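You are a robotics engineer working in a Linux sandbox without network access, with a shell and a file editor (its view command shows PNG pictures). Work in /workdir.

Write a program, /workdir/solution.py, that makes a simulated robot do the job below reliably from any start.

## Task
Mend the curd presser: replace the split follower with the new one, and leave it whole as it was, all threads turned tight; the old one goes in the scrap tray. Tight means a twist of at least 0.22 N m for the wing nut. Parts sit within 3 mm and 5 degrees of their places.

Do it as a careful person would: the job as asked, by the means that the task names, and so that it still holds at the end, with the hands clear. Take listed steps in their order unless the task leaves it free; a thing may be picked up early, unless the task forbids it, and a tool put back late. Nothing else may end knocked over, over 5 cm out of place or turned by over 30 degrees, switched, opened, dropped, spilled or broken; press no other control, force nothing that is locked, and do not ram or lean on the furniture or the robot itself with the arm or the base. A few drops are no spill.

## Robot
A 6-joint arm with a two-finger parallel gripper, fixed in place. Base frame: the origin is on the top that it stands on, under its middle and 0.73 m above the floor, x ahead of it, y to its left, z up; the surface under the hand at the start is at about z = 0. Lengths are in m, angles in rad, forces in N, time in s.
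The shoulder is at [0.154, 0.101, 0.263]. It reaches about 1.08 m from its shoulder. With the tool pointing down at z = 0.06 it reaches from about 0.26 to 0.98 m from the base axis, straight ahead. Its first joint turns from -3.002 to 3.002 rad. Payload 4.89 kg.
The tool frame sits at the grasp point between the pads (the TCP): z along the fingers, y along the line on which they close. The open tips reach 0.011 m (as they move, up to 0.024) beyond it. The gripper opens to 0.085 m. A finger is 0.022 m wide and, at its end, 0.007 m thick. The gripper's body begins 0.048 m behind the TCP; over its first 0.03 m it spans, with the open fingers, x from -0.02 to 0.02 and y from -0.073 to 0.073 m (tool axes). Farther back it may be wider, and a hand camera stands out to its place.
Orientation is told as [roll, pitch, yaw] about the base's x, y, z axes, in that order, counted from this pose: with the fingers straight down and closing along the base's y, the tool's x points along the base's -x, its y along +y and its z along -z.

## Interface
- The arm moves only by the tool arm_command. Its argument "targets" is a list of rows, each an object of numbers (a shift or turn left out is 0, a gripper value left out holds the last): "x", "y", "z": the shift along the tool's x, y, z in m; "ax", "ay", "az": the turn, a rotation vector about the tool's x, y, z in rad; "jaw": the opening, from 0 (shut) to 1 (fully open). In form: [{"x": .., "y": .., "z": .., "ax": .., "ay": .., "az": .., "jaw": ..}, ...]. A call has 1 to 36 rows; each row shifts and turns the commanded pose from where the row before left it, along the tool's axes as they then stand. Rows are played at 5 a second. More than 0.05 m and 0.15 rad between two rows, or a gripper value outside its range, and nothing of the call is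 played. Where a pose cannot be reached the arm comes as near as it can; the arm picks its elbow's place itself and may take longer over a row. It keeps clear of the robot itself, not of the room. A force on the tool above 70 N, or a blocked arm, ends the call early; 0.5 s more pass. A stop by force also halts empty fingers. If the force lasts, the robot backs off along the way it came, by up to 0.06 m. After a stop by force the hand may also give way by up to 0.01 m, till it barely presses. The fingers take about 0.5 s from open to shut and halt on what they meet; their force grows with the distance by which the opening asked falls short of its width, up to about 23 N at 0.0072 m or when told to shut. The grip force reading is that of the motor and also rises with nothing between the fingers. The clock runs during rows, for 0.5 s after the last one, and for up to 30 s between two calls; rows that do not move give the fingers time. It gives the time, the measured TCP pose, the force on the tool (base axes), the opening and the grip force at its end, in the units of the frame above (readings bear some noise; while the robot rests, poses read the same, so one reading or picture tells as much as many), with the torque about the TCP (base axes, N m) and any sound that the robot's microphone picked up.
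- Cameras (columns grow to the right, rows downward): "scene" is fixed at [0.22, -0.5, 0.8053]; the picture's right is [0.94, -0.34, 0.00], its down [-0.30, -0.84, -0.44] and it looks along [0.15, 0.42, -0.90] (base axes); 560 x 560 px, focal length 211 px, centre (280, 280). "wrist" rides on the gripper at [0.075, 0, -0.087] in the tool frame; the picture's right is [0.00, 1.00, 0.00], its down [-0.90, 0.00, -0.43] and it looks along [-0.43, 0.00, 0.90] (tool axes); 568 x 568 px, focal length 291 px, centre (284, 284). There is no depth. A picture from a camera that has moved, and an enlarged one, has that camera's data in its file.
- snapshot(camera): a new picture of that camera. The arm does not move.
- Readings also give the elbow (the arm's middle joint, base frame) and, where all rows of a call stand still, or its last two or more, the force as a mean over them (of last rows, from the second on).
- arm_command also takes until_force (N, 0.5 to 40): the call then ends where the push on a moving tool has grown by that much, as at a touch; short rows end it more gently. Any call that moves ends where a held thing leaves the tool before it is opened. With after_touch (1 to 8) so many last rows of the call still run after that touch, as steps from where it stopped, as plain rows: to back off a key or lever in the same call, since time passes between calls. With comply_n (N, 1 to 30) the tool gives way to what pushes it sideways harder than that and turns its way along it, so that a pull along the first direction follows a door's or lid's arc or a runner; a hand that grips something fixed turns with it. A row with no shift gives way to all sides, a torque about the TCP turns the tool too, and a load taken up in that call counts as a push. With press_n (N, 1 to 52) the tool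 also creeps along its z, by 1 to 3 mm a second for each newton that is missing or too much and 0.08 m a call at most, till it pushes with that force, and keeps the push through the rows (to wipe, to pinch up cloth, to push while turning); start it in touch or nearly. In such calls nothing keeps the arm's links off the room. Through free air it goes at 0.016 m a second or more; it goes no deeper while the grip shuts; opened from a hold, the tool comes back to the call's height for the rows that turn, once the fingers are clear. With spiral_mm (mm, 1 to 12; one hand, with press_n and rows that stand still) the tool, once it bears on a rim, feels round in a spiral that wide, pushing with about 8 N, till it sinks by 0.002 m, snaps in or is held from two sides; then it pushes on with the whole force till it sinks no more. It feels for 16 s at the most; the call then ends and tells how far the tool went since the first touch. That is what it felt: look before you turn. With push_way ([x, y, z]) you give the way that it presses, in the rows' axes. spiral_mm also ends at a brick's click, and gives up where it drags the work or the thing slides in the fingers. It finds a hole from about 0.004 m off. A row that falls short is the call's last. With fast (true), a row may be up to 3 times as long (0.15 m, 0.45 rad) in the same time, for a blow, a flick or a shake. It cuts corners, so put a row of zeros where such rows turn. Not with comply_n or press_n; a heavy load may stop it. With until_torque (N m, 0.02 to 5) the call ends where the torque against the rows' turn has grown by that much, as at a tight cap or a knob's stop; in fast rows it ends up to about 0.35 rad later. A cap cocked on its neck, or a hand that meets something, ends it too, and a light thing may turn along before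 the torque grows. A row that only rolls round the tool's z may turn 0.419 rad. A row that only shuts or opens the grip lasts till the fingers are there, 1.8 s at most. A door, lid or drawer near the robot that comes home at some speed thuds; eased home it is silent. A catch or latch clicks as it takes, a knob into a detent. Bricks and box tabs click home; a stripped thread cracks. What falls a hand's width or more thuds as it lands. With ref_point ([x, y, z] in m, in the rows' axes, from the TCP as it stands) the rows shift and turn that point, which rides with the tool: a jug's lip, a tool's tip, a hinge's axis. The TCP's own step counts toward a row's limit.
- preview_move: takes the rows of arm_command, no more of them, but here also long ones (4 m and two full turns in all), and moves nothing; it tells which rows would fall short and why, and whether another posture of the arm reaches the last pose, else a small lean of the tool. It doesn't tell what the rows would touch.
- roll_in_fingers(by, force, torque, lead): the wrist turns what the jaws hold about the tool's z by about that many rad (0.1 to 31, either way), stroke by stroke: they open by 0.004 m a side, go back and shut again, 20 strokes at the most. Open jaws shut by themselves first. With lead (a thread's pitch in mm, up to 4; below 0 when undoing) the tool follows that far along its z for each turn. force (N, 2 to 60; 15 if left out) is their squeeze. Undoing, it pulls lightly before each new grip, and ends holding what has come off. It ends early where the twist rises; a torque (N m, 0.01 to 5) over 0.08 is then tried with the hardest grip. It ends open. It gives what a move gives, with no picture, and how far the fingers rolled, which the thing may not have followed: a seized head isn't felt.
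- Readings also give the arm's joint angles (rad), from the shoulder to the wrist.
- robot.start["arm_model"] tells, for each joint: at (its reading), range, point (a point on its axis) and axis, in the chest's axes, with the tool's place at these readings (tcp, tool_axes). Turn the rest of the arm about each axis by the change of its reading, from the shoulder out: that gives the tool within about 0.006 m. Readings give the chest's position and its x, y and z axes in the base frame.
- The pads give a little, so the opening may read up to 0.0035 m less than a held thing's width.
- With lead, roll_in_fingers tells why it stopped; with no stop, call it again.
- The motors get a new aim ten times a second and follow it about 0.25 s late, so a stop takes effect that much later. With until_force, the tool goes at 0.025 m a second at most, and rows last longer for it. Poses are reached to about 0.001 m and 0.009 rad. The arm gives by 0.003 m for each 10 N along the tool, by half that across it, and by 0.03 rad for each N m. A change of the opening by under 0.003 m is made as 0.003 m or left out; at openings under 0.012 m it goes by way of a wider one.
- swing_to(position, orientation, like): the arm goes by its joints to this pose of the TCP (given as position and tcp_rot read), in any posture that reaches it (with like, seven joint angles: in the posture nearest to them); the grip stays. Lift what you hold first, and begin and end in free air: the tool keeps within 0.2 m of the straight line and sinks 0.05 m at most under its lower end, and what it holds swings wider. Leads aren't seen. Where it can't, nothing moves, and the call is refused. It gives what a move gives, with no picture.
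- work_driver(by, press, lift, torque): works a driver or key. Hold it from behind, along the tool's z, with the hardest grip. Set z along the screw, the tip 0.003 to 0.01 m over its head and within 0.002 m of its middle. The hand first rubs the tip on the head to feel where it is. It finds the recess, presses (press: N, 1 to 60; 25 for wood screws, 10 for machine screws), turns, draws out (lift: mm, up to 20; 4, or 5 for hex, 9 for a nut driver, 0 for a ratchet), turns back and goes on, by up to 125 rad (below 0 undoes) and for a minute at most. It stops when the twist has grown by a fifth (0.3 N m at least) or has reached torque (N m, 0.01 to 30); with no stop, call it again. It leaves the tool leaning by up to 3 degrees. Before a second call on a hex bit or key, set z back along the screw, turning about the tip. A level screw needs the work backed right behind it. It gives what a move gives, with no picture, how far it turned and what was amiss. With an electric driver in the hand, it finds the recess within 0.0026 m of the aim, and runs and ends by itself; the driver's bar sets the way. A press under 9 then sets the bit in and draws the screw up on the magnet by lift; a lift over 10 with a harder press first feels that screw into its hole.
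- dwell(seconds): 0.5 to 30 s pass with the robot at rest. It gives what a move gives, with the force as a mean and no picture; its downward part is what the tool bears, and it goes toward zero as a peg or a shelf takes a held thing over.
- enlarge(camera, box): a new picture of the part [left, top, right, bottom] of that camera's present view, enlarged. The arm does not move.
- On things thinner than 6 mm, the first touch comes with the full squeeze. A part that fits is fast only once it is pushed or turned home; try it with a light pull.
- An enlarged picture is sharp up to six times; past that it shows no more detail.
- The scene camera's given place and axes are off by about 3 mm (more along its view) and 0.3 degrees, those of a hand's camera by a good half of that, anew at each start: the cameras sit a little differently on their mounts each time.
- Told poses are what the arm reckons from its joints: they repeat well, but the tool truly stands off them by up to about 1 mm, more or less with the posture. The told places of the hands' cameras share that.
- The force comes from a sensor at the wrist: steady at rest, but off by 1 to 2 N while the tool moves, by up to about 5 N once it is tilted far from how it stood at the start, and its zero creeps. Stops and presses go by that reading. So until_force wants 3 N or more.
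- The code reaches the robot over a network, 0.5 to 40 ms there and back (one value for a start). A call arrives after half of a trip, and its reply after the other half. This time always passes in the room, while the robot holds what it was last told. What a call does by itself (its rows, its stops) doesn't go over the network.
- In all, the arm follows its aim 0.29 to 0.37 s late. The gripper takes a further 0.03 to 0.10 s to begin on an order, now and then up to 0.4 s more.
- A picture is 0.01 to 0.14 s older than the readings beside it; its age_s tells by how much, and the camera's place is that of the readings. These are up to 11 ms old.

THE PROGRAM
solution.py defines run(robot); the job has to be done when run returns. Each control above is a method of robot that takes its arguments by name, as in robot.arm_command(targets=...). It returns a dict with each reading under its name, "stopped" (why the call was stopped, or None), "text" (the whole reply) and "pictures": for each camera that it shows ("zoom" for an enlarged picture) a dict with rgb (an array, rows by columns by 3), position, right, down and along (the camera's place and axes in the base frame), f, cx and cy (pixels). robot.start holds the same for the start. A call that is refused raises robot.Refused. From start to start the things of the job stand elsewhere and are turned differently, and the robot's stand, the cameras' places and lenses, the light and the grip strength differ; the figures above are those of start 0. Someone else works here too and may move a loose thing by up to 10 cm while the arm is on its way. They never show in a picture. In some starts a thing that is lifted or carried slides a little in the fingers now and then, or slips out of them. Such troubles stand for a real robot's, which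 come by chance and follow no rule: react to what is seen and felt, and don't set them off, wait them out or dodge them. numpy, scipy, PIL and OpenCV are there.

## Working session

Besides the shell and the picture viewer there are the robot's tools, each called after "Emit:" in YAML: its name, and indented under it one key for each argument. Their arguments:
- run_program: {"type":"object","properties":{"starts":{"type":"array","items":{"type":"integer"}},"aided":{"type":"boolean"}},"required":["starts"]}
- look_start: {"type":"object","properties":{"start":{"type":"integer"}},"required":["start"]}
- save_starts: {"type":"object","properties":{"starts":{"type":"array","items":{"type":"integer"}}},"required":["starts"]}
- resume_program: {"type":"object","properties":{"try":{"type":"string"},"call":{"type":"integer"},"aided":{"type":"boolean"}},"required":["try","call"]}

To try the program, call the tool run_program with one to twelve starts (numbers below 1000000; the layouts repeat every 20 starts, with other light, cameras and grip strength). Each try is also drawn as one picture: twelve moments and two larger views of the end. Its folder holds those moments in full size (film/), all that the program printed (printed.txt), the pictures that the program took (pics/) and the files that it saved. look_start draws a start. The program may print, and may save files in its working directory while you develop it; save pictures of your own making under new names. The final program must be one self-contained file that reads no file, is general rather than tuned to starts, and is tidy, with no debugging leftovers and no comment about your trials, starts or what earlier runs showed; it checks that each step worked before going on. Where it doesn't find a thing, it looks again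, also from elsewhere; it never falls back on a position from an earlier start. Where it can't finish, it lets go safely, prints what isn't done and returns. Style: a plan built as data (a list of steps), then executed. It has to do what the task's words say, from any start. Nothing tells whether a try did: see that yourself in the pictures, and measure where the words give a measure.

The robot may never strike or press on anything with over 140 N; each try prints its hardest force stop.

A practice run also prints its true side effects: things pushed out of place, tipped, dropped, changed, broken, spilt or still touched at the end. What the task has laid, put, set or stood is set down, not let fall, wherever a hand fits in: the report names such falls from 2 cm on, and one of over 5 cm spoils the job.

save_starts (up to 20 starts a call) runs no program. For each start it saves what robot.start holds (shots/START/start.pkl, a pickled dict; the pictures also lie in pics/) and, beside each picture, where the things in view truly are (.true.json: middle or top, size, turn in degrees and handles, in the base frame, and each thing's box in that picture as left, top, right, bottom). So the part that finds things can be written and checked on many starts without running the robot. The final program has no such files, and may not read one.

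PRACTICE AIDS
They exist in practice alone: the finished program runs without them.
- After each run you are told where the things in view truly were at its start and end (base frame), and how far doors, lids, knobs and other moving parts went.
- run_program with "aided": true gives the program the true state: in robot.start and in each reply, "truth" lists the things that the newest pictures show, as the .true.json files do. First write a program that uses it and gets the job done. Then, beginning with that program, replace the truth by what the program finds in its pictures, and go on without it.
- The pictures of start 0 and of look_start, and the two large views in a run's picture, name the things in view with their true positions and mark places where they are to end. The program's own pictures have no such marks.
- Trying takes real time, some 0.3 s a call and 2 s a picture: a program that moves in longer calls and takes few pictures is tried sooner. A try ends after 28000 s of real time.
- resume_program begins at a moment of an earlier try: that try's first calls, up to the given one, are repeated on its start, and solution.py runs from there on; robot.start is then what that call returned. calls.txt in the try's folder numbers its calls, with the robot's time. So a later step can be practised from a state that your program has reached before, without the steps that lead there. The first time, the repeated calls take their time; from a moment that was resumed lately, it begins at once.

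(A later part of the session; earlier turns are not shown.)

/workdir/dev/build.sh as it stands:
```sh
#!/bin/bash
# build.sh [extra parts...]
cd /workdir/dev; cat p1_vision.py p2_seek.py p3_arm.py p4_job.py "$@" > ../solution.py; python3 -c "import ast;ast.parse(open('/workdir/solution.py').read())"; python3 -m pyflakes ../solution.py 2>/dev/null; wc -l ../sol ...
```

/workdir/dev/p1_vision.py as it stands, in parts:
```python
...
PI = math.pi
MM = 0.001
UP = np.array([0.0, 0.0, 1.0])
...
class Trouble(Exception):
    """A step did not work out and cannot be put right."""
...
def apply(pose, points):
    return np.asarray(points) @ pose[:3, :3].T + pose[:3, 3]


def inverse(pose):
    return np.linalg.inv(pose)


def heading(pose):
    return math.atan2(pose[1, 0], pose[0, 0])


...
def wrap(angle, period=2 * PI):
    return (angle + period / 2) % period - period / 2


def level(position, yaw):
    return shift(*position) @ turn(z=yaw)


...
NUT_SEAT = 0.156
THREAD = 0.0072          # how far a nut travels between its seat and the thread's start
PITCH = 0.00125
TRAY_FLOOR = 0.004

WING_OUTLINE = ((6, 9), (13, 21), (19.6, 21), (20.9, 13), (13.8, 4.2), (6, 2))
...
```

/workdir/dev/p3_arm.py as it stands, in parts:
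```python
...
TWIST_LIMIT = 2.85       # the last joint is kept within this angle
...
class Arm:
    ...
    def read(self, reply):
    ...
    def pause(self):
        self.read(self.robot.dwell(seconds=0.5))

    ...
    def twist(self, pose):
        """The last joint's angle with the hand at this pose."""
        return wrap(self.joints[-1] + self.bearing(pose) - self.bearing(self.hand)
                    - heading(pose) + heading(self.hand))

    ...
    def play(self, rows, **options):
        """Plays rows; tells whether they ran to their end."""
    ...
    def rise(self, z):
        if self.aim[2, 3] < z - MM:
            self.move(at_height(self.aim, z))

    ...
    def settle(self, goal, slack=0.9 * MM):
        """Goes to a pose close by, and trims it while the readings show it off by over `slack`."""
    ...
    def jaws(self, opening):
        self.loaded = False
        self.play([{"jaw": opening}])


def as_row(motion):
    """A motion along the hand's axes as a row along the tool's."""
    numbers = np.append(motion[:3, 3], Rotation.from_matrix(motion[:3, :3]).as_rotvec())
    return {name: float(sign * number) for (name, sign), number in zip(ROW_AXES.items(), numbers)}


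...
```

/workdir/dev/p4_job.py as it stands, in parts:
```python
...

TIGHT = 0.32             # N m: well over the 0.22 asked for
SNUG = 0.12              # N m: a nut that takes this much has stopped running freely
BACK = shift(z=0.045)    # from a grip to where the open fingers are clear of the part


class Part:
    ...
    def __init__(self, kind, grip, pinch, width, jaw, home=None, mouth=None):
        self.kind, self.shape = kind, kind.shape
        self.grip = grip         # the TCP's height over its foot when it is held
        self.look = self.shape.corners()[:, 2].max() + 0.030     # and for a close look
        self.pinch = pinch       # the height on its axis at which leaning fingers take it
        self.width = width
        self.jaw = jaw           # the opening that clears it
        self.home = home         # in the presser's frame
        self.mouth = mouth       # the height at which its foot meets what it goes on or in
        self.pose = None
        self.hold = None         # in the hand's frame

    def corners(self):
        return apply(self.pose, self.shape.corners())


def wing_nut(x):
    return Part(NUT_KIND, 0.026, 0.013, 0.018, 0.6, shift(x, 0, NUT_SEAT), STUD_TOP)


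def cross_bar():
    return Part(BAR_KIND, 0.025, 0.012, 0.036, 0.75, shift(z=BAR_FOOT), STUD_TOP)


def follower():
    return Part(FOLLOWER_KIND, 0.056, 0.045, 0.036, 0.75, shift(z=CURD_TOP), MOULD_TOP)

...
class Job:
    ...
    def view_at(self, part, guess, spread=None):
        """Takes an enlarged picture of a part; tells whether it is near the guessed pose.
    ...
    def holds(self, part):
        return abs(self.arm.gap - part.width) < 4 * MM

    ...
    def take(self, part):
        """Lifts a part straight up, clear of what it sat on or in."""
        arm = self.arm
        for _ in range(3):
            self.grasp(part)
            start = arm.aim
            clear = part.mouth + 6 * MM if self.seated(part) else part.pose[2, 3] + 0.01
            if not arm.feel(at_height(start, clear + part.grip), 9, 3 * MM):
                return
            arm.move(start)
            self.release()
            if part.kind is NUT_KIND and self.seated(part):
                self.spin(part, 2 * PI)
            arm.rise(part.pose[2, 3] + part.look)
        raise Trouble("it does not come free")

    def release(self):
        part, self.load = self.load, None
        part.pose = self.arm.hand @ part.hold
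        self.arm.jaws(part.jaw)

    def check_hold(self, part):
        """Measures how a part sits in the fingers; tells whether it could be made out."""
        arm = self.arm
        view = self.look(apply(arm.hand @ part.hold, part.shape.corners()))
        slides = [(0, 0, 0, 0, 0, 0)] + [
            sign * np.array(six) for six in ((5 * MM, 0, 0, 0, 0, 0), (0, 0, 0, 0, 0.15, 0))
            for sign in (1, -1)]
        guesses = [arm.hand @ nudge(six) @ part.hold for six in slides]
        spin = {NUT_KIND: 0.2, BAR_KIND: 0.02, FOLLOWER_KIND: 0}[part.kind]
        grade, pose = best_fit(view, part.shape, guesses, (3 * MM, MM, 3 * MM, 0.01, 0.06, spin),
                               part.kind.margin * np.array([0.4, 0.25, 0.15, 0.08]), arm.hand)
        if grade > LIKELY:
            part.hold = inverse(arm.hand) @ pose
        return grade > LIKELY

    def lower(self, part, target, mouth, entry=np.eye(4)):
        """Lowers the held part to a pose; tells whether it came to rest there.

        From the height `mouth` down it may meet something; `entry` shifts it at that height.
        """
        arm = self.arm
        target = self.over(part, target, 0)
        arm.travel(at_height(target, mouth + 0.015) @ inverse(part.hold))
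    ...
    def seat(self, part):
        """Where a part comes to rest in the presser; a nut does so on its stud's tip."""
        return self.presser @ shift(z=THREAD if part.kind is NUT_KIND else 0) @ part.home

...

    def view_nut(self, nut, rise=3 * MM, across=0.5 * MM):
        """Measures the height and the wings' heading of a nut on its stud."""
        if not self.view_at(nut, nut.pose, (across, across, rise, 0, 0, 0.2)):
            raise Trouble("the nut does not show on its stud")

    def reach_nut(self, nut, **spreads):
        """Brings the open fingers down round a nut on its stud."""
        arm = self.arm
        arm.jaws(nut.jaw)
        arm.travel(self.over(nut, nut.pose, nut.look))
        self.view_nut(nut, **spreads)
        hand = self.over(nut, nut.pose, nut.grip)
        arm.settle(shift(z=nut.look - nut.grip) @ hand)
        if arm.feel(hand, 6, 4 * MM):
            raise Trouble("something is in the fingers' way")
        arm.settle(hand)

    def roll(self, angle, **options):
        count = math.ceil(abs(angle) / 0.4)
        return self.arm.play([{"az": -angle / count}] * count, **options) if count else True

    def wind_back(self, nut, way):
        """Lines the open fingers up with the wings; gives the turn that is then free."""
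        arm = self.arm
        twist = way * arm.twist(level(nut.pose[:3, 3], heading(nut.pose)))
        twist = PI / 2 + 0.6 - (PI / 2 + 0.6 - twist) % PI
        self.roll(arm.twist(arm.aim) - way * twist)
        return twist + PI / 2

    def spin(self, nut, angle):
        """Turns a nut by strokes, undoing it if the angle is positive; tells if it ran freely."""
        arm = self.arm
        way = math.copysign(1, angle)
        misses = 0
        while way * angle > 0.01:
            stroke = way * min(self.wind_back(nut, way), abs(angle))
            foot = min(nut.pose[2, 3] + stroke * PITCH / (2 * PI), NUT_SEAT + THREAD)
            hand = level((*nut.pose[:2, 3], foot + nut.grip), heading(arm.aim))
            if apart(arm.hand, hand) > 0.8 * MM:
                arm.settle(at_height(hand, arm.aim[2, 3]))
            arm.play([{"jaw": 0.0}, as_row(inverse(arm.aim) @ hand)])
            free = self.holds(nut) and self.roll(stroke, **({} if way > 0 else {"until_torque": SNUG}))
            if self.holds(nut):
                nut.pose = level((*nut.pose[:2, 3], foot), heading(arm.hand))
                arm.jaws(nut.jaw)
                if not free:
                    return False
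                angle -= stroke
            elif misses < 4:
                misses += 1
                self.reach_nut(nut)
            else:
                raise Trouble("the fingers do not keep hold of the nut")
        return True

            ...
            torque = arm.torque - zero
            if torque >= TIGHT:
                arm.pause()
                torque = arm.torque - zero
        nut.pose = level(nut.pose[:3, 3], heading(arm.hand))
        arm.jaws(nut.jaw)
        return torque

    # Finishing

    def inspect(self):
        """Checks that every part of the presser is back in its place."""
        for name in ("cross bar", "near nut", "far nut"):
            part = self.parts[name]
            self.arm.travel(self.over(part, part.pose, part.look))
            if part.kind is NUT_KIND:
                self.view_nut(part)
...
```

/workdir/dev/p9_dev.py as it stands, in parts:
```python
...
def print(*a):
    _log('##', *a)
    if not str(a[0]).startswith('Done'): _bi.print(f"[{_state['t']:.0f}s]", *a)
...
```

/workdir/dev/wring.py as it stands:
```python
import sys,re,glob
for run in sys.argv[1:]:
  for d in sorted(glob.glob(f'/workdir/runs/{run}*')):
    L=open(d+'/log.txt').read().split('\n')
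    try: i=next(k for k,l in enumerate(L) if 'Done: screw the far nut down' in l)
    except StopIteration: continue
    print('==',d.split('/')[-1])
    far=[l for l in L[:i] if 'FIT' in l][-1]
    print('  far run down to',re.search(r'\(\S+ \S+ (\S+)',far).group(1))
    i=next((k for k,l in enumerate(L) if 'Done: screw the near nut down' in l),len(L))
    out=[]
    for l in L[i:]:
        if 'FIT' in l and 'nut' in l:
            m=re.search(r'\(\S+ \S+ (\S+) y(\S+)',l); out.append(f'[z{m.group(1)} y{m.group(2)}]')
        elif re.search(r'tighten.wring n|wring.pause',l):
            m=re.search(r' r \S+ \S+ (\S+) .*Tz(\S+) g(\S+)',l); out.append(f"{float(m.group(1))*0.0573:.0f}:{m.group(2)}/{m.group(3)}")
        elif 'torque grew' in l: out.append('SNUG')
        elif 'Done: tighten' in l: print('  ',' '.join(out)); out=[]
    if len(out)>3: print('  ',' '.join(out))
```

```bash
cd /workdir/dev; mkdir -p bak2; cp p*.py bak2/; python3 - <<'EOF'
import re
s=open('p1_vision.py').read()
s=s.replace("""THREAD = 0.0072          # how far a nut travels between its seat and the thread's start
PITCH = 0.00125
""","""PITCH = 0.00125
THREAD = 6 * PITCH       # how far a nut travels between its seat and the thread's start
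""")
open('p1_vision.py','w').write(s)
s=open('p4_job.py').read()
s=s.replace("""TIGHT = 0.32             # N m: well over the 0.22 asked for
SNUG = 0.12              # N m: a nut that takes this much has stopped running freely
""","""SNUG = 0.12              # N m: a nut that takes this much has stopped running freely
TIGHT = 0.50             # N m: well over the 0.22 asked for
FIRM = 0.75              # N m: no nut is forced beyond this
""")
s=s.replace("""        self.hold = None         # in the hand's frame

    def corners(self):
        return apply(self.pose, self.shape.corners())
""","""        self.hold = None         # in the hand's frame
        self.angle = 0.0         # a nut's heading, followed through all its turns
        self.seat_angle = 0.0    # and the one at which it is back on its seat

    def corners(self):
        return apply(self.pose, self.shape.corners())

    def count(self, about=0.0):
        \"\"\"Brings a nut's angle up to date with its pose, after a turn of about this much.\"\"\"
        self.angle += about + wrap(heading(self.pose) - self.angle - about, PI)


def turn_to_seat(z):
    \"\"\"The turn that takes a nut from this height down to its seat.\"\"\"
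    return 2 * PI * (NUT_SEAT - z) / PITCH
""")
a=s.index("    def view_nut(self"); b=s.index("    def reach_nut(self")
s=s[:a]+'''    def view_nut(self, nut, rise=3 * MM, across=0.5 * MM):
        """Measures the height and the wings' heading of a nut on its stud."""
        if not self.view_at(nut, nut.pose, (across, across, rise, 0, 0, 0.2)):
            raise Trouble("the nut does not show on its stud")
        nut.count()

'''+s[b:]
s=s.replace("""            arm.play([{"jaw": 0.0}, as_row(inverse(arm.aim) @ hand)])
            free = self.holds(nut) and self.roll(stroke, **({} if way > 0 else {"until_torque": SNUG}))
            if self.holds(nut):
                nut.pose = level((*nut.pose[:2, 3], foot), heading(arm.hand))
                arm.jaws(nut.jaw)
""","""            arm.play([{"jaw": 0.0}, as_row(inverse(arm.aim) @ hand)])
            start = arm.twist(arm.hand)
            free = self.holds(nut) and self.roll(stroke, **({} if way > 0 else {"until_torque": SNUG}))
            if self.holds(nut):
                self.end_stroke(nut, foot, start)
""")
s=s.replace('''    def spin(self, nut, angle):''','''    def end_stroke(self, nut, foot, start):
        """Lets go of a nut that has followed the wrist since its twist was `start`."""
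        arm = self.arm
        nut.pose = level((*nut.pose[:2, 3], foot), heading(arm.hand))
        nut.count(start - arm.twist(arm.hand))
        arm.jaws(nut.jaw)

    def spin(self, nut, angle):''')
a=s.index("        for _ in range(3):\n            self.spin(nut, 2 * PI * (NUT_SEAT"); b=s.index("    # Finishing")
s=s[:a]+'''        for _ in range(3):
            self.spin(nut, turn_to_seat(nut.pose[2, 3] - THREAD) + PI)
            self.view_nut(nut)
            if nut.pose[2, 3] > NUT_SEAT + THREAD - 1.5 * MM:
                return self.arm.rise(nut.pose[2, 3] + nut.look)
        raise Trouble("the nut does not rise on its thread")

    def run_down(self, nut):
        """Screws a nut down from its stud's tip, counting the turns so that the bar ends level."""
        self.reach_nut(nut)
        nut.seat_angle = nut.angle + turn_to_seat(NUT_SEAT + THREAD)
        for _ in range(6):
            free = self.spin(nut, nut.seat_angle - nut.angle - PI / 6)
            self.view_nut(nut)
            seen = nut.angle + turn_to_seat(nut.pose[2, 3])
            if abs(seen - nut.seat_angle) > 2.5 * PI:
                nut.seat_angle = seen
            if nut.angle < nut.seat_angle + (0 if free else 2 * PI):
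                return self.arm.rise(nut.pose[2, 3] + nut.look)
            if not free:
                self.spin(nut, PI)
                self.view_nut(nut)
        raise Trouble("the nut does not run down its thread")

    def tighten(self, nut):
        """Twists a nut on until it is both tight and down on its seat."""
        self.reach_nut(nut)
        goal = TIGHT
        for _ in range(10):
            torque = self.wring(nut, goal)
            self.view_nut(nut)
            if torque >= FIRM or torque >= TIGHT and nut.angle < nut.seat_angle + 0.1:
                print(f"  it holds {torque:.2f} N m")
                return self.arm.rise(nut.pose[2, 3] + nut.look)
            goal = max(goal, min(torque + 0.08, FIRM))
        raise Trouble("the nut does not come tight")

    def wring(self, nut, goal):
        """Twists a nut by one slow stroke at the most; gives the torque that it then holds."""
        arm = self.arm
        self.wind_back(nut, -1)
        arm.settle(level(nut.pose[:3, 3] + nut.grip * UP, heading(arm.aim)))
        zero, start, torque = arm.torque, arm.twist(arm.hand), 0.0
        arm.jaws(0.0)
        while torque < goal and arm.twist(arm.aim) < TWIST_LIMIT - 0.15:
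            if not arm.play([{"az": 0.025}] * (2 if torque > goal - 0.15 else 5)):
                raise Trouble("the hand is stopped as it turns")
            if arm.torque - zero >= goal:
                arm.pause()
            torque = arm.torque - zero
        self.end_stroke(nut, nut.pose[2, 3], start)
        return torque if torque >= goal else 0.0

'''+s[b:]
open('p4_job.py','w').write(s)
EOF
./build.sh p9_dev.py
```

```text
1603 ../solution.py
```

Emit:
run_program:
  starts: [20,29,35,46]
  aided: true

```text
start 20: the program ran to its end; ended at 912 s after 655 calls; force stops 0; side effects: none; picture: runs/029_start20/film.png
truly, at the start (base frame, m): curd mould middle [0.3, -0.42, 0.062], turned -90.0 degrees; new follower middle [0.135, -0.546, 0.033], turned -158.0 degrees; cross bar middle [0.3, -0.42, 0.147], turned -90.0 degrees; wing nut middle [0.3, -0.335, 0.166], turned -90.0 degrees; wing nut middle [0.3, -0.505, 0.166], turned -90.0 degrees; split follower middle [0.3, -0.42, 0.105], turned -90.0 degrees; scrap top [0.405, -0.15, 0.004], turned -90.0 degrees; scrap tray middle [0.405, -0.15, 0.015], turned -90.0 degrees
truly, at the end (base frame, m): curd mould middle [0.3, -0.42, 0.061], turned -90.0 degrees; new follower middle [0.301, -0.421, 0.105], turned -139.0 degrees; cross bar middle [0.3, -0.42, 0.147], turned -91.0 degrees; wing nut middle [0.3, -0.335, 0.166], turned -121.0 degrees; wing nut middle [0.3, -0.505, 0.166], turned -124.0 degrees; split follower middle [0.407, -0.15, 0.037], turned -90.0 degrees; scrap top [0.405, -0.15, 0.004], turned -90.0 degrees; leaflet middle [0.507, -0.759, 0.133], turned -91.0 degrees
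[865s]   it holds 0.53 N m
[894s]   it holds 0.50 N m
end at 912.4 calls 655

start 29: the program ran to its end; ended at 892 s after 690 calls; force stops 0; side effects: none; picture: runs/029_start29/film.png
truly, at the start (base frame, m): curd mould middle [0.25, -0.52, 0.062], turned -90.0 degrees; new follower middle [0.167, -0.843, 0.033], turned 116.0 degrees; cross bar middle [0.25, -0.52, 0.147], turned -90.0 degrees; wing nut middle [0.25, -0.435, 0.166], turned -90.0 degrees; wing nut middle [0.25, -0.605, 0.166], turned -90.0 degrees; split follower middle [0.25, -0.52, 0.105], turned -90.0 degrees; scrap top [0.355, -0.25, 0.004], turned -90.0 degrees; leaflet middle [0.554, -0.738, 0.133], turned -90.0 degrees
truly, at the end (base frame, m): curd mould middle [0.25, -0.52, 0.061], turned -90.0 degrees; new follower middle [0.25, -0.521, 0.105], turned -143.0 degrees; cross bar middle [0.25, -0.52, 0.147], turned -91.0 degrees; wing nut middle [0.25, -0.435, 0.166], turned 60.0 degrees; wing nut middle [0.25, -0.605, 0.166], turned 47.0 degrees; split follower middle [0.356, -0.25, 0.037], turned -90.0 degrees; leaflet middle [0.554, -0.738, 0.133], turned -90.0 degrees
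[842s]   it holds 0.51 N m
[874s]   it holds 0.62 N m
end at 892.0 calls 690

start 35: the program ran to its end; ended at 829 s after 632 calls; force stops 0; side effects: none; picture: runs/029_start35/film.png
truly, at the start (base frame, m): curd mould middle [0.2, -0.57, 0.062], turned -90.0 degrees; new follower middle [0.117, -0.785, 0.033], turned 59.0 degrees; cross bar middle [0.2, -0.57, 0.147], turned -90.0 degrees; wing nut middle [0.2, -0.485, 0.166], turned -90.0 degrees; wing nut middle [0.2, -0.655, 0.166], turned -90.0 degrees; split follower middle [0.2, -0.57, 0.105], turned -90.0 degrees; scrap top [0.305, -0.3, 0.004], turned -90.0 degrees; scrap tray middle [0.305, -0.3, 0.015], turned -90.0 degrees
truly, at the end (base frame, m): curd mould middle [0.2, -0.57, 0.061], turned -90.0 degrees; new follower middle [0.2, -0.57, 0.105], turned 19.0 degrees; cross bar middle [0.2, -0.57, 0.147], turned -90.0 degrees; wing nut middle [0.2, -0.485, 0.166], turned 55.0 degrees; wing nut middle [0.2, -0.655, 0.166], turned -128.0 degrees; split follower middle [0.306, -0.299, 0.037], turned -90.0 degrees; scrap top [0.305, -0.3, 0.004], turned -90.0 degrees; leaflet middle [0.486, -0.807, 0.133], turned -94.0 degrees
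[785s]   it holds 0.51 N m
[812s]   it holds 0.62 N m
end at 828.9 calls 632

start 46: the program ran to its end; ended at 822 s after 649 calls; force stops 0; side effects: none; picture: runs/029_start46/film.png
truly, at the start (base frame, m): curd mould middle [0.57, 0.2, 0.062], turned 0.0 degrees; new follower middle [0.811, 0.202, 0.033], turned -72.0 degrees; cross bar middle [0.57, 0.2, 0.147], turned 0.0 degrees; wing nut middle [0.485, 0.2, 0.166], turned 0.0 degrees; wing nut middle [0.655, 0.2, 0.166], turned 0.0 degrees; split follower middle [0.57, 0.2, 0.105], turned 0.0 degrees; scrap top [0.3, 0.305, 0.004], turned 0.0 degrees
truly, at the end (base frame, m): curd mould middle [0.57, 0.2, 0.061], turned 0.0 degrees; new follower middle [0.571, 0.2, 0.105], turned -100.0 degrees; cross bar middle [0.57, 0.2, 0.147], turned 0.0 degrees; wing nut middle [0.485, 0.2, 0.166], turned 142.0 degrees; wing nut middle [0.655, 0.2, 0.166], turned 142.0 degrees; split follower middle [0.299, 0.306, 0.037], turned 0.0 degrees; scrap top [0.3, 0.305, 0.004], turned 0.0 degrees; leaflet middle [0.888, 0.466, 0.133], turned 7.0 degrees
[332s]   it slipped from the fingers
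[778s]   it holds 0.58 N m
[805s]   it holds 0.60 N m
end at 822.1 calls 649
```

```bash
cd /workdir; python3 dev/turns.py 029; python3 dev/wring.py 029 | cut -c1-900
```

```text
== 029_start20
   -2160:163.5 -2160:163.0 28:155.3 28:155.4 34:154.9[0.51] 34:155.4
   -2160:163.5 -2160:163.1 -26:155.7 -27:155.7 33:155.3[0.55] 33:155.7
== 029_start29
   -2160:163.5 -2160:163.2 32:155.5 32:155.6 43:155.1[0.65] 43:155.6
   -2160:163.5 -2160:163.3 -32:155.9 -32:155.8 30:155.3[0.52] 30:155.8
== 029_start35
   -2160:163.5 -2160:163.2 33:155.8 33:155.7 38:155.3[0.65] 38:155.6
   -2160:163.5 -2160:163.2 -36:155.9 -36:155.8 35:155.3[0.54] 35:155.8
== 029_start46
   -2160:163.5 -2160:163.0 32:155.4 32:155.7 38:155.1[0.62] 38:155.6
   -2160:163.5 -2160:163.0 -38:156.0 -38:155.8 38:155.3[0.61] 38:155.3
== 029_start20
  far run down to 155.3
   [z155.7 y-61.2] -68:0.08/17.9 -75:0.02/17.6 -82:0.01/16.6 -89:0.15/16.6 -96:0.19/16.6 -103:0.24/16.6 -110:0.27/16.6 -118:0.35/17.3 -125:0.36/17.3 -132:0.42/17.3 -134:0.47/17.3 -137:0.48/17.3 -140:0.53/17.3 -140:0.37/17.6 -147:0.52/17.6 -147:0.4/17.6 -150:0.63/17.6 -150:0.44/17.6 -152:0.74/17.6 -153:0.55/17.6 [z155.3 y-121.4]
   [z155.4 y-118.6] -125:0.08/17.9 -133:0.01/17.3 -140:0.06/16.6 -146:0.32/17.3 -152:0.67/17.6 -153:0.46/17.6 -155:0.65/17.9 -156:0.51/17.9 [z154.9 y-124.0]
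== 029_start29
  far run down to 155.5
   [z155.8 y-57.7] -65:0.12/17.9 -71:0.15/17.9 -79:0.07/17.6 -86:0.0/17.3 -93:0.17/16.3 -100:0.21/16.6 -107:0.29/16.6 -114:0.3/16.6 -121:0.33/16.6 -128:0.36/17.3 -135:0.43/17.3 -138:0.56/17.3 -139:0.29/17.3 -145:0.58/17.3 -145:0.37/17.3 -148:0.59/17.3 -148:0.41/17.3 -151:0.66/17.3 -151:0.52/17.3 [z155.3 y-120.4]
   [z155.6 y-121.8] -128:0.12/17.9 -136:0.03/17.6 -143:0.07/16.6 -149:0.4/17.3 -152:0.53/17.3 -152:0.34/17.3 -159:0.69/17.6 -159:0.51/17.6 -161:0.68/17.6 -162:0.5/17.6 -164:0.77/17.6 -165:0.65/17.6 [z155.1 y-133.4]
== 029_start35
  far run down to 155.8
   [z155.8 y-53.9] -61:0.16/18.1 -68:0.18/18.1 -75:0.06/17.5 -83:-0.02/17.3 -89:0.17/16.5 -96:0.2/16.7 -103:0.27/16.7 -111:0.31/16.7 -118:0.38/16.7 -125:0.37/17.3 -132:0.45/17.3 -135:0.43/17.3 -137:0.54/17.3 -138:0.31/17.3 -144:0.62/17.3 -145:0.39/17.3 -147:0.66/17.3 -147:0.41/17.3 -150:0.61/17.3 -150:0.48/17.3 -153:0.63/17.3 -153:0.45/17.3 -156:0.67/17.5 -156:0.54/17.5 [z155.3 y-125.2]
   [z155.7 y-123.8] -130:0.08/18.1 -138:-0.04/17.3 -145:0.12/16.7 -151:0.45/17.3 -154:0.63/17.3 -155:0.43/17.3 -156:0.7/17.5 -157:0.46/17.5 -159:0.87/17.5 -160:0.65/17.5 [z155.3 y-128.7]
== 029_start46
  far run down to 155.4
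   [z155.8 y37.7] 31:0.15/18.0 24:0.16/18.0 17:0.16/18.0 9:0.07/17.6 2:0.08/16.8 -5:0.2/16.8 -12:0.27/16.8 -19:0.32/16.8 -26:0.29/16.8 -33:0.37/17.2 -40:0.4/17.2 -43:0.43/17.2 -46:0.49/17.2 -49:0.5/17.2 -52:0.58/17.2 -52:0.37/17.2 -59:0.64/17.6 -59:0.4/17.6 -61:0.56/17.6 -61:0.44/17.6 -64:0.7/17.6 -64:0.47/17.6 -67:0.84/17.6 -67:0.5/17.6 -69:0.79/18.0 -70:0.61/18.0 [z155.3 y-38.3]
   [z155.7 y-32.0] -39:0.14/18.0 -46:0.05/17.6 -53:0.1/16.8 -60:0.43/17.2 -62:0.52/17.2 -63:0.32/17.2 -69:0.9/18.0 -70:0.62/18.0 [z155.1 y-37.8]
```

```bash
cd /workdir/dev; grep -n "def leaning_grips" p4_job.py; sed -n '/def leaning_grips/,/def rescue/p' p4_job.py; cat stats.py; cat x_rescue.py; cat t_show.py; cat tools.py | head -80
```

```text
353:    def leaning_grips(self, part):
    def leaning_grips(self, part):
        """Hands that can take a toppled or hemmed-in part, those that right it best first."""
        pinch = apply(part.pose, part.pinch * UP)
        floor = part.corners()[:, 2].min()
        square = heading(part.pose if upright(part.pose) else part.pose @ turn(y=-PI / 2))
        choices = []
        for yaw, lean, aside in itertools.product(
                np.arange(0, 2 * PI, PI / 8), np.linspace(LEANS[0], -LEANS[0], 7), (0, -6 * MM, 6 * MM)):
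            corner = np.clip(FINGER_HALF * lean / -LEANS[0] + aside, -FINGER_HALF, FINGER_HALF)
            low = floor + 1.2 * MM + FINGER_HALF * abs(math.sin(lean)) - corner * math.sin(lean)
            tips = level((*pinch[:2], max(low, pinch[2] - 0.015)), square + yaw) @ turn(y=lean)
            width = min(np.ptp(part.corners() @ tips[:3, 1]), 0.042)
            hand = tips @ shift(-corner, 0, tip_reach(width))
            hold = inverse(hand) @ part.pose
            demerit = (tilt(turn(y=righting(hold)) @ hold) + 0.5 * abs(wrap(yaw, PI / 2))
                       + 20 * abs(aside) + 0.1 * abs(lean) + 0.02 * abs(self.arm.twist(hand)))
            if self.arm.suits(hand):
                choices.append((demerit, hand))
        return [hand for _, hand in sorted(choices, key=first)]

    def rescue(self, part):
import sys,re,glob,collections
import numpy as np
D=collections.defaultdict(list)
for f in sorted(sum((glob.glob(f'/workdir/runs/{r}_*/log.txt') for r in sys.argv[1:]),[])):
    for l in open(f):
        m=re.match(r'\s+FIT(\d+) (\w+) (\S+) s([\d.]+)',l)
        if m: D[m[2],m[3].replace('.best_fit','')].append((float(m[4]),f.split('/')[-2][:3]+'/'+f.split('start')[1].split('/')[0]+'#'+m[1]))
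for k,v in sorted(D.items()):
    v.sort(); print(*k,len(v),'med',v[len(v)//2][0],'low',' '.join(f'{a}@{b}' for a,b in v[:3]))

def _topple(job, part, across, lean2):
    """pick leaning, set down leaning the other way"""
    arm = job.arm
    job.approach(part)
    orig = job.leaning_grips
    def grips(p):
        out = []
        for h in orig(p):
            hold = inverse(h) @ p.pose
            lean = math.atan2(hold[0, 2], hold[2, 2])
            along = abs(hold[1, 0])
            if lean > 0.7 and (across is None or abs(along - across) < 0.05): out.append(h)
        return out
    job.leaning_grips = grips
    global righting
    r0 = righting
    sd = job.set_down
    job.set_down = lambda p, lean: sd(p, lean2)
    try:
        job.rescue(part)
    finally:
        job.leaning_grips = orig; job.set_down = sd
    job.find(part)
    print('found', _p(part.pose), 'tilt', round(math.degrees(tilt(part.pose))))

def _run(robot):
    job = Job(robot)
    arm = job.arm
    job.survey()
    nut = job.parts["near nut"]; fol = job.parts["new follower"]
    job.unscrew(nut)
    job.lay_aside(nut)
    for across, lean2 in ((1, 1.05), (1, 0.75), (0, 1.05)):
        try:
            print('topple nut', across, lean2)
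            _topple(job, nut, across, lean2)
            job.lay_aside(nut)
            print('nut laid', _p(nut.pose))
        except Slipped:
            print('slipped'); nut.pose = level(arm.hand[:3, 3] * [1, 1, 0], 0); job.load = None; arm.rise(TRAVEL)
        except Trouble as t:
            print('TROUBLE', t); job.give_up(); break
    try:
        print('topple follower')
        _topple(job, fol, None, 1.05)
        job.lay_aside(fol)
        print('follower laid', _p(fol.pose))
    except Slipped:
        print('slipped')
    except Trouble as t:
        print('TROUBLE', t); job.give_up()
    try:
        print('nut by the board')
        place = job.presser @ shift(0.0, job.front * 0.089) @ turn(z=0.0)
        job.take(nut)
        arm.travel(job.over(nut, place, 0.26) @ shift(0, 0, 0))
        hand = job.over(nut, place, nut.grip)
        # come in from the side, sliding the nut is not needed: let it fall a little
        arm.travel(at_height(hand, 0.125))
        job.release(); arm.rise(TRAVEL)
        nut.pose = at_height(nut.pose, 0)
        job.find(nut)
        print('found', _p(nut.pose), 'tilt', round(math.degrees(tilt(nut.pose))), 'rel', _p(inverse(job.presser) @ nut.pose))
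        job.lay_aside(nut)
        print('nut laid', _p(nut.pose))
    except Slipped:
        print('slipped')
    except Trouble as t:
        print('TROUBLE', t); job.give_up()
    job.withdraw()
from t_fits import *
S=load('p1_vision','p2_seek')
SH=dict(nut=S.NUT,bar=S.BAR,follower=S.FOLLOWER,tray=S.TRAY,presser=S.PRESSER,mould=S.MOULD)
ims=[]
for a in sys.argv[1:]:
    r,rest=a.split('/'); s,n=rest.split('#')
    v,d=loadfit(S,f"/workdir/runs/{r}_start{s}/fits/{int(n):03d}.pkl")
    ims.append(draw(S,v,[(SH[d['shape']],d['pose'])] if d['pose'] is not None else [],1,f"{a} {d['shape']} {d['grade']:.2f}"))
sheet(ims,cols=min(3,len(ims)),size=560)
import pickle, json, glob, sys, time, numpy as np, cv2, math
from scipy.spatial.transform import Rotation
np.set_printoptions(precision=2,suppress=True,linewidth=200)
import importlib.util, types
def load(*parts):
    m=types.ModuleType('sol')
    src='\n'.join(open(f'/workdir/dev/{p}.py').read() for p in parts)
    exec(compile(src,'sol','exec'),m.__dict__); return m
def toolpose(pos,rot):
    T=np.eye(4); T[:3,:3]=Rotation.from_euler('xyz',rot).as_matrix()@np.diag([-1.,1,-1]); T[:3,3]=pos; return T
def draw(S,view,items,zoom=1,text=''):
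    im=cv2.resize(view.rgb.clip(0,255).astype('u1'),None,fx=zoom,fy=zoom,interpolation=cv2.INTER_CUBIC)
    for shape,pose in items:
        pts,across,found,w=S.match_edges(view,shape,pose,0)
        if not len(pts): continue
        px=view.project(S.apply(pose,pts)); miss=np.abs(((px-found)*across).sum(1))
        sl=max(1.2,0.25e-3*view.scale(pose[:3,3]))
        for p,m,ww in zip(px,miss,w):
            cv2.circle(im,tuple(int(round(x*16)) for x in (p+0.5)*zoom-0.5),16,(0,255,0) if m<sl and ww>0.2 else (255,0,255),-1,cv2.LINE_AA,4)
    cv2.putText(im,text,(4,16),0,0.5,(255,255,0),1)
    return im
def sheet(ims,out='/tmp/m.png',cols=3,size=None):
    size=size or ims[0].shape[0]; rows=(len(ims)+cols-1)//cols
    W=np.zeros((rows*size,cols*size,3),'u1')
    for k,im in enumerate(ims): W[k//cols*size:(k//cols+1)*size,k%cols*size:(k%cols+1)*size]=cv2.resize(im,(size,size),interpolation=cv2.INTER_AREA)
    cv2.imwrite(out,W[...,::-1])
def truepose(S,t):
    return S.shift(t['centre'][0],t['centre'][1],t['foot_top_z'][0])@S.turn(z=math.radians(t['yaw']))
def readpic(path):
    d=json.load(open(path[:-4]+'.json')); d['rgb']=cv2.imread(path)[...,::-1].copy(); return d
def tool_of(pic):
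    # tool pose from the told wrist camera
    C=np.eye(4); C[:3,:3]=Rotation.from_matrix(np.column_stack([pic['right'],pic['down'],pic['along']])).as_matrix(); C[:3,3]=pic['position']
    M=np.eye(4); a=0.4444; M[:3,:3]=np.column_stack([[0,1,0],[-math.cos(a),0,-math.sin(a)],[-math.sin(a),0,math.cos(a)]]); M[:3,3]=[0.075,0,-0.087]
    return C@np.linalg.inv(M)
```

```bash
cd /workdir; grep -h "LANDED\|## DROP" runs/01[3-9]*/log.txt | cut -c1-230 | tail -120
```

```text
## DROP cross bar at rel [145.0, -86.0, 259.0] in lower.travel.move
   LANDED [('cross bar', [105.0, -166.0, 18.0], 'foot', 0, 'tilt', 90)]
## DROP split follower at rel [-269.0, 107.0, 89.0] in lower.settle.move
   LANDED [('new follower', [283.0, -41.0, 33.0], 'foot', 0, 'tilt', 0), ('split follower', [-267.0, 108.0, 37.0], 'foot', 4, 'tilt', 0)]
## DROP split follower at rel [54.0, -90.0, 366.0] in set_down.travel.move
## DROP split follower at rel [-271.0, 106.0, 168.0] in lower.travel.move
   LANDED [('new follower', [202.0, -80.0, 33.0], 'foot', 0, 'tilt', 0), ('split follower', [-266.0, 117.0, 37.0], 'foot', 4, 'tilt', 0)]
## DROP split follower at rel [-266.0, 117.0, 117.0] in travel.rise.move
   LANDED [('new follower', [202.0, -80.0, 33.0], 'foot', 0, 'tilt', 0), ('split follower', [-266.0, 118.0, 37.0], 'foot', 4, 'tilt', 0)]
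## DROP split follower at rel [-134.0, 23.0, 318.0] in free_places.travel.move
## DROP near nut at rel [-84.0, 0.0, 259.0] in travel.rise.move
   LANDED [('wing nut', [-85.0, -1.0, 174.0], 'foot', 163, 'tilt', 0), ('wing nut', [85.0, -0.0, 166.0], 'foot', 156, 'tilt', 0)]
## DROP near nut at rel [0.0, -170.0, 164.0] in lower.travel.move
   LANDED [('wing nut', [-0.0, -171.0, 11.0], 'foot', 0, 'tilt', 0), ('wing nut', [85.0, -0.0, 166.0], 'foot', 156, 'tilt', 0)]
## DROP cross bar at rel [-0.0, 0.0, 259.0] in travel.rise.move
   LANDED [('cross bar', [0.0, 0.0, 147.0], 'foot', 138, 'tilt', 0)]
## DROP far nut at rel [85.0, 0.0, 260.0] in lower.travel.move
   LANDED [('wing nut', [-0.0, -171.0, 11.0], 'foot', 0, 'tilt', 0), ('wing nut', [154.0, -102.0, 8.0], 'foot', -6, 'tilt', 125)]
## DROP far nut at rel [214.0, -75.0, 69.0] in grasp.rescue.move
   LANDED [('wing nut', [-0.0, -171.0, 11.0], 'foot', 0, 'tilt', 0), ('wing nut', [208.0, -77.0, 8.0], 'foot', -6, 'tilt', 125)]
## DROP far nut at rel [225.0, -74.0, 140.0] in travel.rise.move
   LANDED [('wing nut', [-0.0, -171.0, 11.0], 'foot', 0, 'tilt', 0), ('wing nut', [226.0, -74.0, 8.0], 'foot', -6, 'tilt', 125)]
## DROP far nut at rel [181.0, -170.0, 94.0] in set_down.travel.move
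   LANDED [('wing nut', [-0.0, -171.0, 11.0], 'foot', 0, 'tilt', 0), ('wing nut', [100.0, -174.0, 9.0], 'foot', -7, 'tilt', 90)]
## DROP far nut at rel [90.0, -170.0, 117.0] in lower.travel.move
   LANDED [('wing nut', [-0.0, -170.0, 11.0], 'foot', 0, 'tilt', 0), ('wing nut', [89.0, -169.0, 11.0], 'foot', 0, 'tilt', 0)]
## DROP far nut at rel [24.0, -48.0, 376.0] in set_down.travel.move
   LANDED [('wing nut', [-0.0, -170.0, 11.0], 'foot', 0, 'tilt', 0), ('wing nut', [3.0, -299.0, 8.0], 'foot', -6, 'tilt', 125)]
## DROP far nut at rel [83.0, -187.0, 260.0] in lower.travel.move
   LANDED [('wing nut', [-0.0, -170.0, 11.0], 'foot', 0, 'tilt', 0), ('wing nut', [78.0, -197.0, 11.0], 'foot', 0, 'tilt', 0)]
## DROP split follower at rel [-154.0, 127.0, 260.0] in tray_floor.travel.move
   LANDED [('new follower', [190.0, -113.0, 33.0], 'foot', 0, 'tilt', 0), ('split follower', [-113.0, 315.0, 32.0], 'foot', -39, 'tilt', 121)]
## DROP cross bar at rel [181.0, -260.0, 236.0] in travel.rise.move
   LANDED [('cross bar', [180.0, -256.0, 9.0], 'foot', 0, 'tilt', 0)]
## DROP far nut at rel [87.0, -98.0, 260.0] in lower.travel.move
   LANDED [('wing nut', [-0.0, -170.0, 11.0], 'foot', 0, 'tilt', 0), ('wing nut', [91.0, -97.0, 11.0], 'foot', 0, 'tilt', 0)]
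## DROP near nut at rel [-1.0, -170.0, 186.0] in travel.rise.move
   LANDED [('wing nut', [-2.0, -170.0, 11.0], 'foot', 0, 'tilt', 0), ('wing nut', [85.0, 0.0, 167.0], 'foot', 156, 'tilt', 0)]
## DROP near nut at rel [-2.0, -170.0, 210.0] in travel.rise.move
   LANDED [('wing nut', [-2.0, -170.0, 11.0], 'foot', 0, 'tilt', 0), ('wing nut', [85.0, 0.0, 167.0], 'foot', 156, 'tilt', 0)]
## DROP far nut at rel [95.0, -122.0, 259.0] in lower.travel.move
   LANDED [('wing nut', [-1.0, -171.0, 11.0], 'foot', 0, 'tilt', 0), ('wing nut', [54.0, -275.0, 9.0], 'foot', -7, 'tilt', 90)]
## DROP far nut at rel [100.0, -170.0, 117.0] in lower.travel.move
   LANDED [('wing nut', [-1.0, -171.0, 11.0], 'foot', 0, 'tilt', 0), ('wing nut', [99.0, -170.0, 11.0], 'foot', 0, 'tilt', 0)]
## DROP split follower at rel [-271.0, 104.0, 98.0] in lower.travel.move
   LANDED [('new follower', [241.0, 2.0, 33.0], 'foot', 0, 'tilt', 0), ('split follower', [-273.0, 97.0, 37.0], 'foot', 4, 'tilt', 0)]
## DROP split follower at rel [21.0, -38.0, 397.0] in set_down.travel.move
```

```bash
cd /workdir; for f in runs/0*/log.txt; do if ! grep -q "## DROP" $f; then grep -H -B1 "slipped from" $f | grep -v "slipped from" | cut -c1-150; fi; done | grep -v "^--" | tail -40; ls runs | wc -l; grep -l "Could not" runs/0*/log.txt | while read f; do echo $f $(grep "Could not" $f); done | tail -30
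```

```text
runs/013_start5/log.txt-115 t168.1 lower.travel.move n9 p 129.7 -520.0 70.7 r -2 0 -1567 j7 -0.13 F[0.6, -0.7, -0.1] Tz0.02 g0.0 stopped in row 9: the
runs/014_start17/log.txt-337 t432.1 travel.rise.move n8 p 152.5 -816.2 260.4 r 2 4 -1618 j7 -0.01 F[-0.2, 1.0, -0.7] Tz-0.02 g0.0 stopped in row 8: th
runs/014_start17/log.txt-350 t447.6 travel.rise.move n8 p 152.1 -817.0 260.1 r 2 2 -1627 j7 0.00 F[-0.1, 0.6, -0.8] Tz-0.01 g0.0 stopped in row 8: the
runs/014_start17/log.txt-363 t463.2 travel.rise.move n8 p 151.8 -816.6 253.4 r 2 0 -1627 j7 0.00 F[-0.1, 1.2, -0.8] Tz-0.02 g0.0 stopped in row 8: the
runs/014_start5/log.txt-367 t470.2 travel.rise.move n9 p 128.1 -410.8 260.6 r -2 0 -1559 j7 -0.17 F[0.1, -0.6, -0.1] Tz0.01 g0.0 stopped in row 9: the
runs/014_start5/log.txt-467 t604.2 travel.rise.move n9 p 129.4 -519.4 109.6 r 3 -7 -1580 j7 -0.12 F[-0.1, -0.8, -0.9] Tz0.02 g0.0 stopped in row 4: th
runs/017_start4/log.txt-462 t658.4 lower.travel.move n8 p 266.9 -451.2 260.0 r -4 -5 -1564 j7 0.15 F[0.0, -0.3, -0.5] Tz-0.02 g0.0 stopped in row 7: t
runs/019_start22/log.txt-107 t173.0 lower.travel.move n9 p 29.9 -569.2 45.1 r 3 0 -1569 j7 -0.29 F[0.0, 0.3, 0.3] Tz0.02 g0.0 stopped in row 9: the he
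runs/019_start33/log.txt-239 t345.8 lower.travel.move n9 p -9.7 -751.0 76.5 r 0 -2 -1562 j7 -0.28 F[0.3, 0.1, 0.3] Tz0.0 g0.0 stopped in row 8: the he
runs/019_start33/log.txt-395 t506.6 travel.rise.move n9 p 80.5 -668.8 159.3 r -2 0 -1569 j7 -0.17 F[0.1, 0.2, 0.0] Tz-0.01 g0.0 stopped in row 6: the 
runs/019_start38/log.txt-279 t421.4 travel.rise.move n4 p 299.7 -519.2 259.7 r 5 -2 -1572 j7 0.20 F[-0.4, 0.6, -0.6] Tz-0.02 g0.0 stopped in row 4: th
runs/027_start29/log.txt-206 t315.3 lower.travel.move n9 p 80.1 -618.8 258.7 r -2 -2 -1574 j7 -0.18 F[0.8, 0.3, 0.3] Tz-0.02 g0.0 stopped in row 9: th
runs/029_start46/log.txt-239 t331.8 travel.move.pause n0 p 859.6 32.3 253.9 r 1 2 7 j7 -0.14 F[-0.2, 0.0, 0.1] Tz0.01 g0.0  
77
runs/011_start2/log.txt ## Could not unscrew the near nut: the nut does not rise on its thread.
runs/011_start5/log.txt ## Could not screw the far nut down: the nut does not run down its thread.
runs/014_start1/log.txt ## Could not lay the cross bar aside: there is no free place on the bench.
runs/014_start3/log.txt ## Could not put the new follower in the mould: the mould is not in its place.
runs/014_start5/log.txt ## Could not put the near nut on its stud: it does not show where it should be.
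runs/017_start11/log.txt ## Could not tighten the near nut: the nut does not come tight.
runs/017_start4/log.txt ## Could not put the near nut on its stud: it does not show where it should be.
runs/017_start5/log.txt ## Could not unscrew the far nut: the fingers do not get hold of the nut.
runs/018_start12/log.txt ## Could not lay the cross bar aside: it is nowhere to be seen.
runs/018_start14/log.txt ## Could not put the split follower in the scrap tray: the tray is out of sight.
runs/018_start16/log.txt ## Could not put the split follower in the scrap tray: the tray is out of sight.
runs/018_start6/log.txt ## Could not put the split follower in the scrap tray: the tray is out of sight.
```

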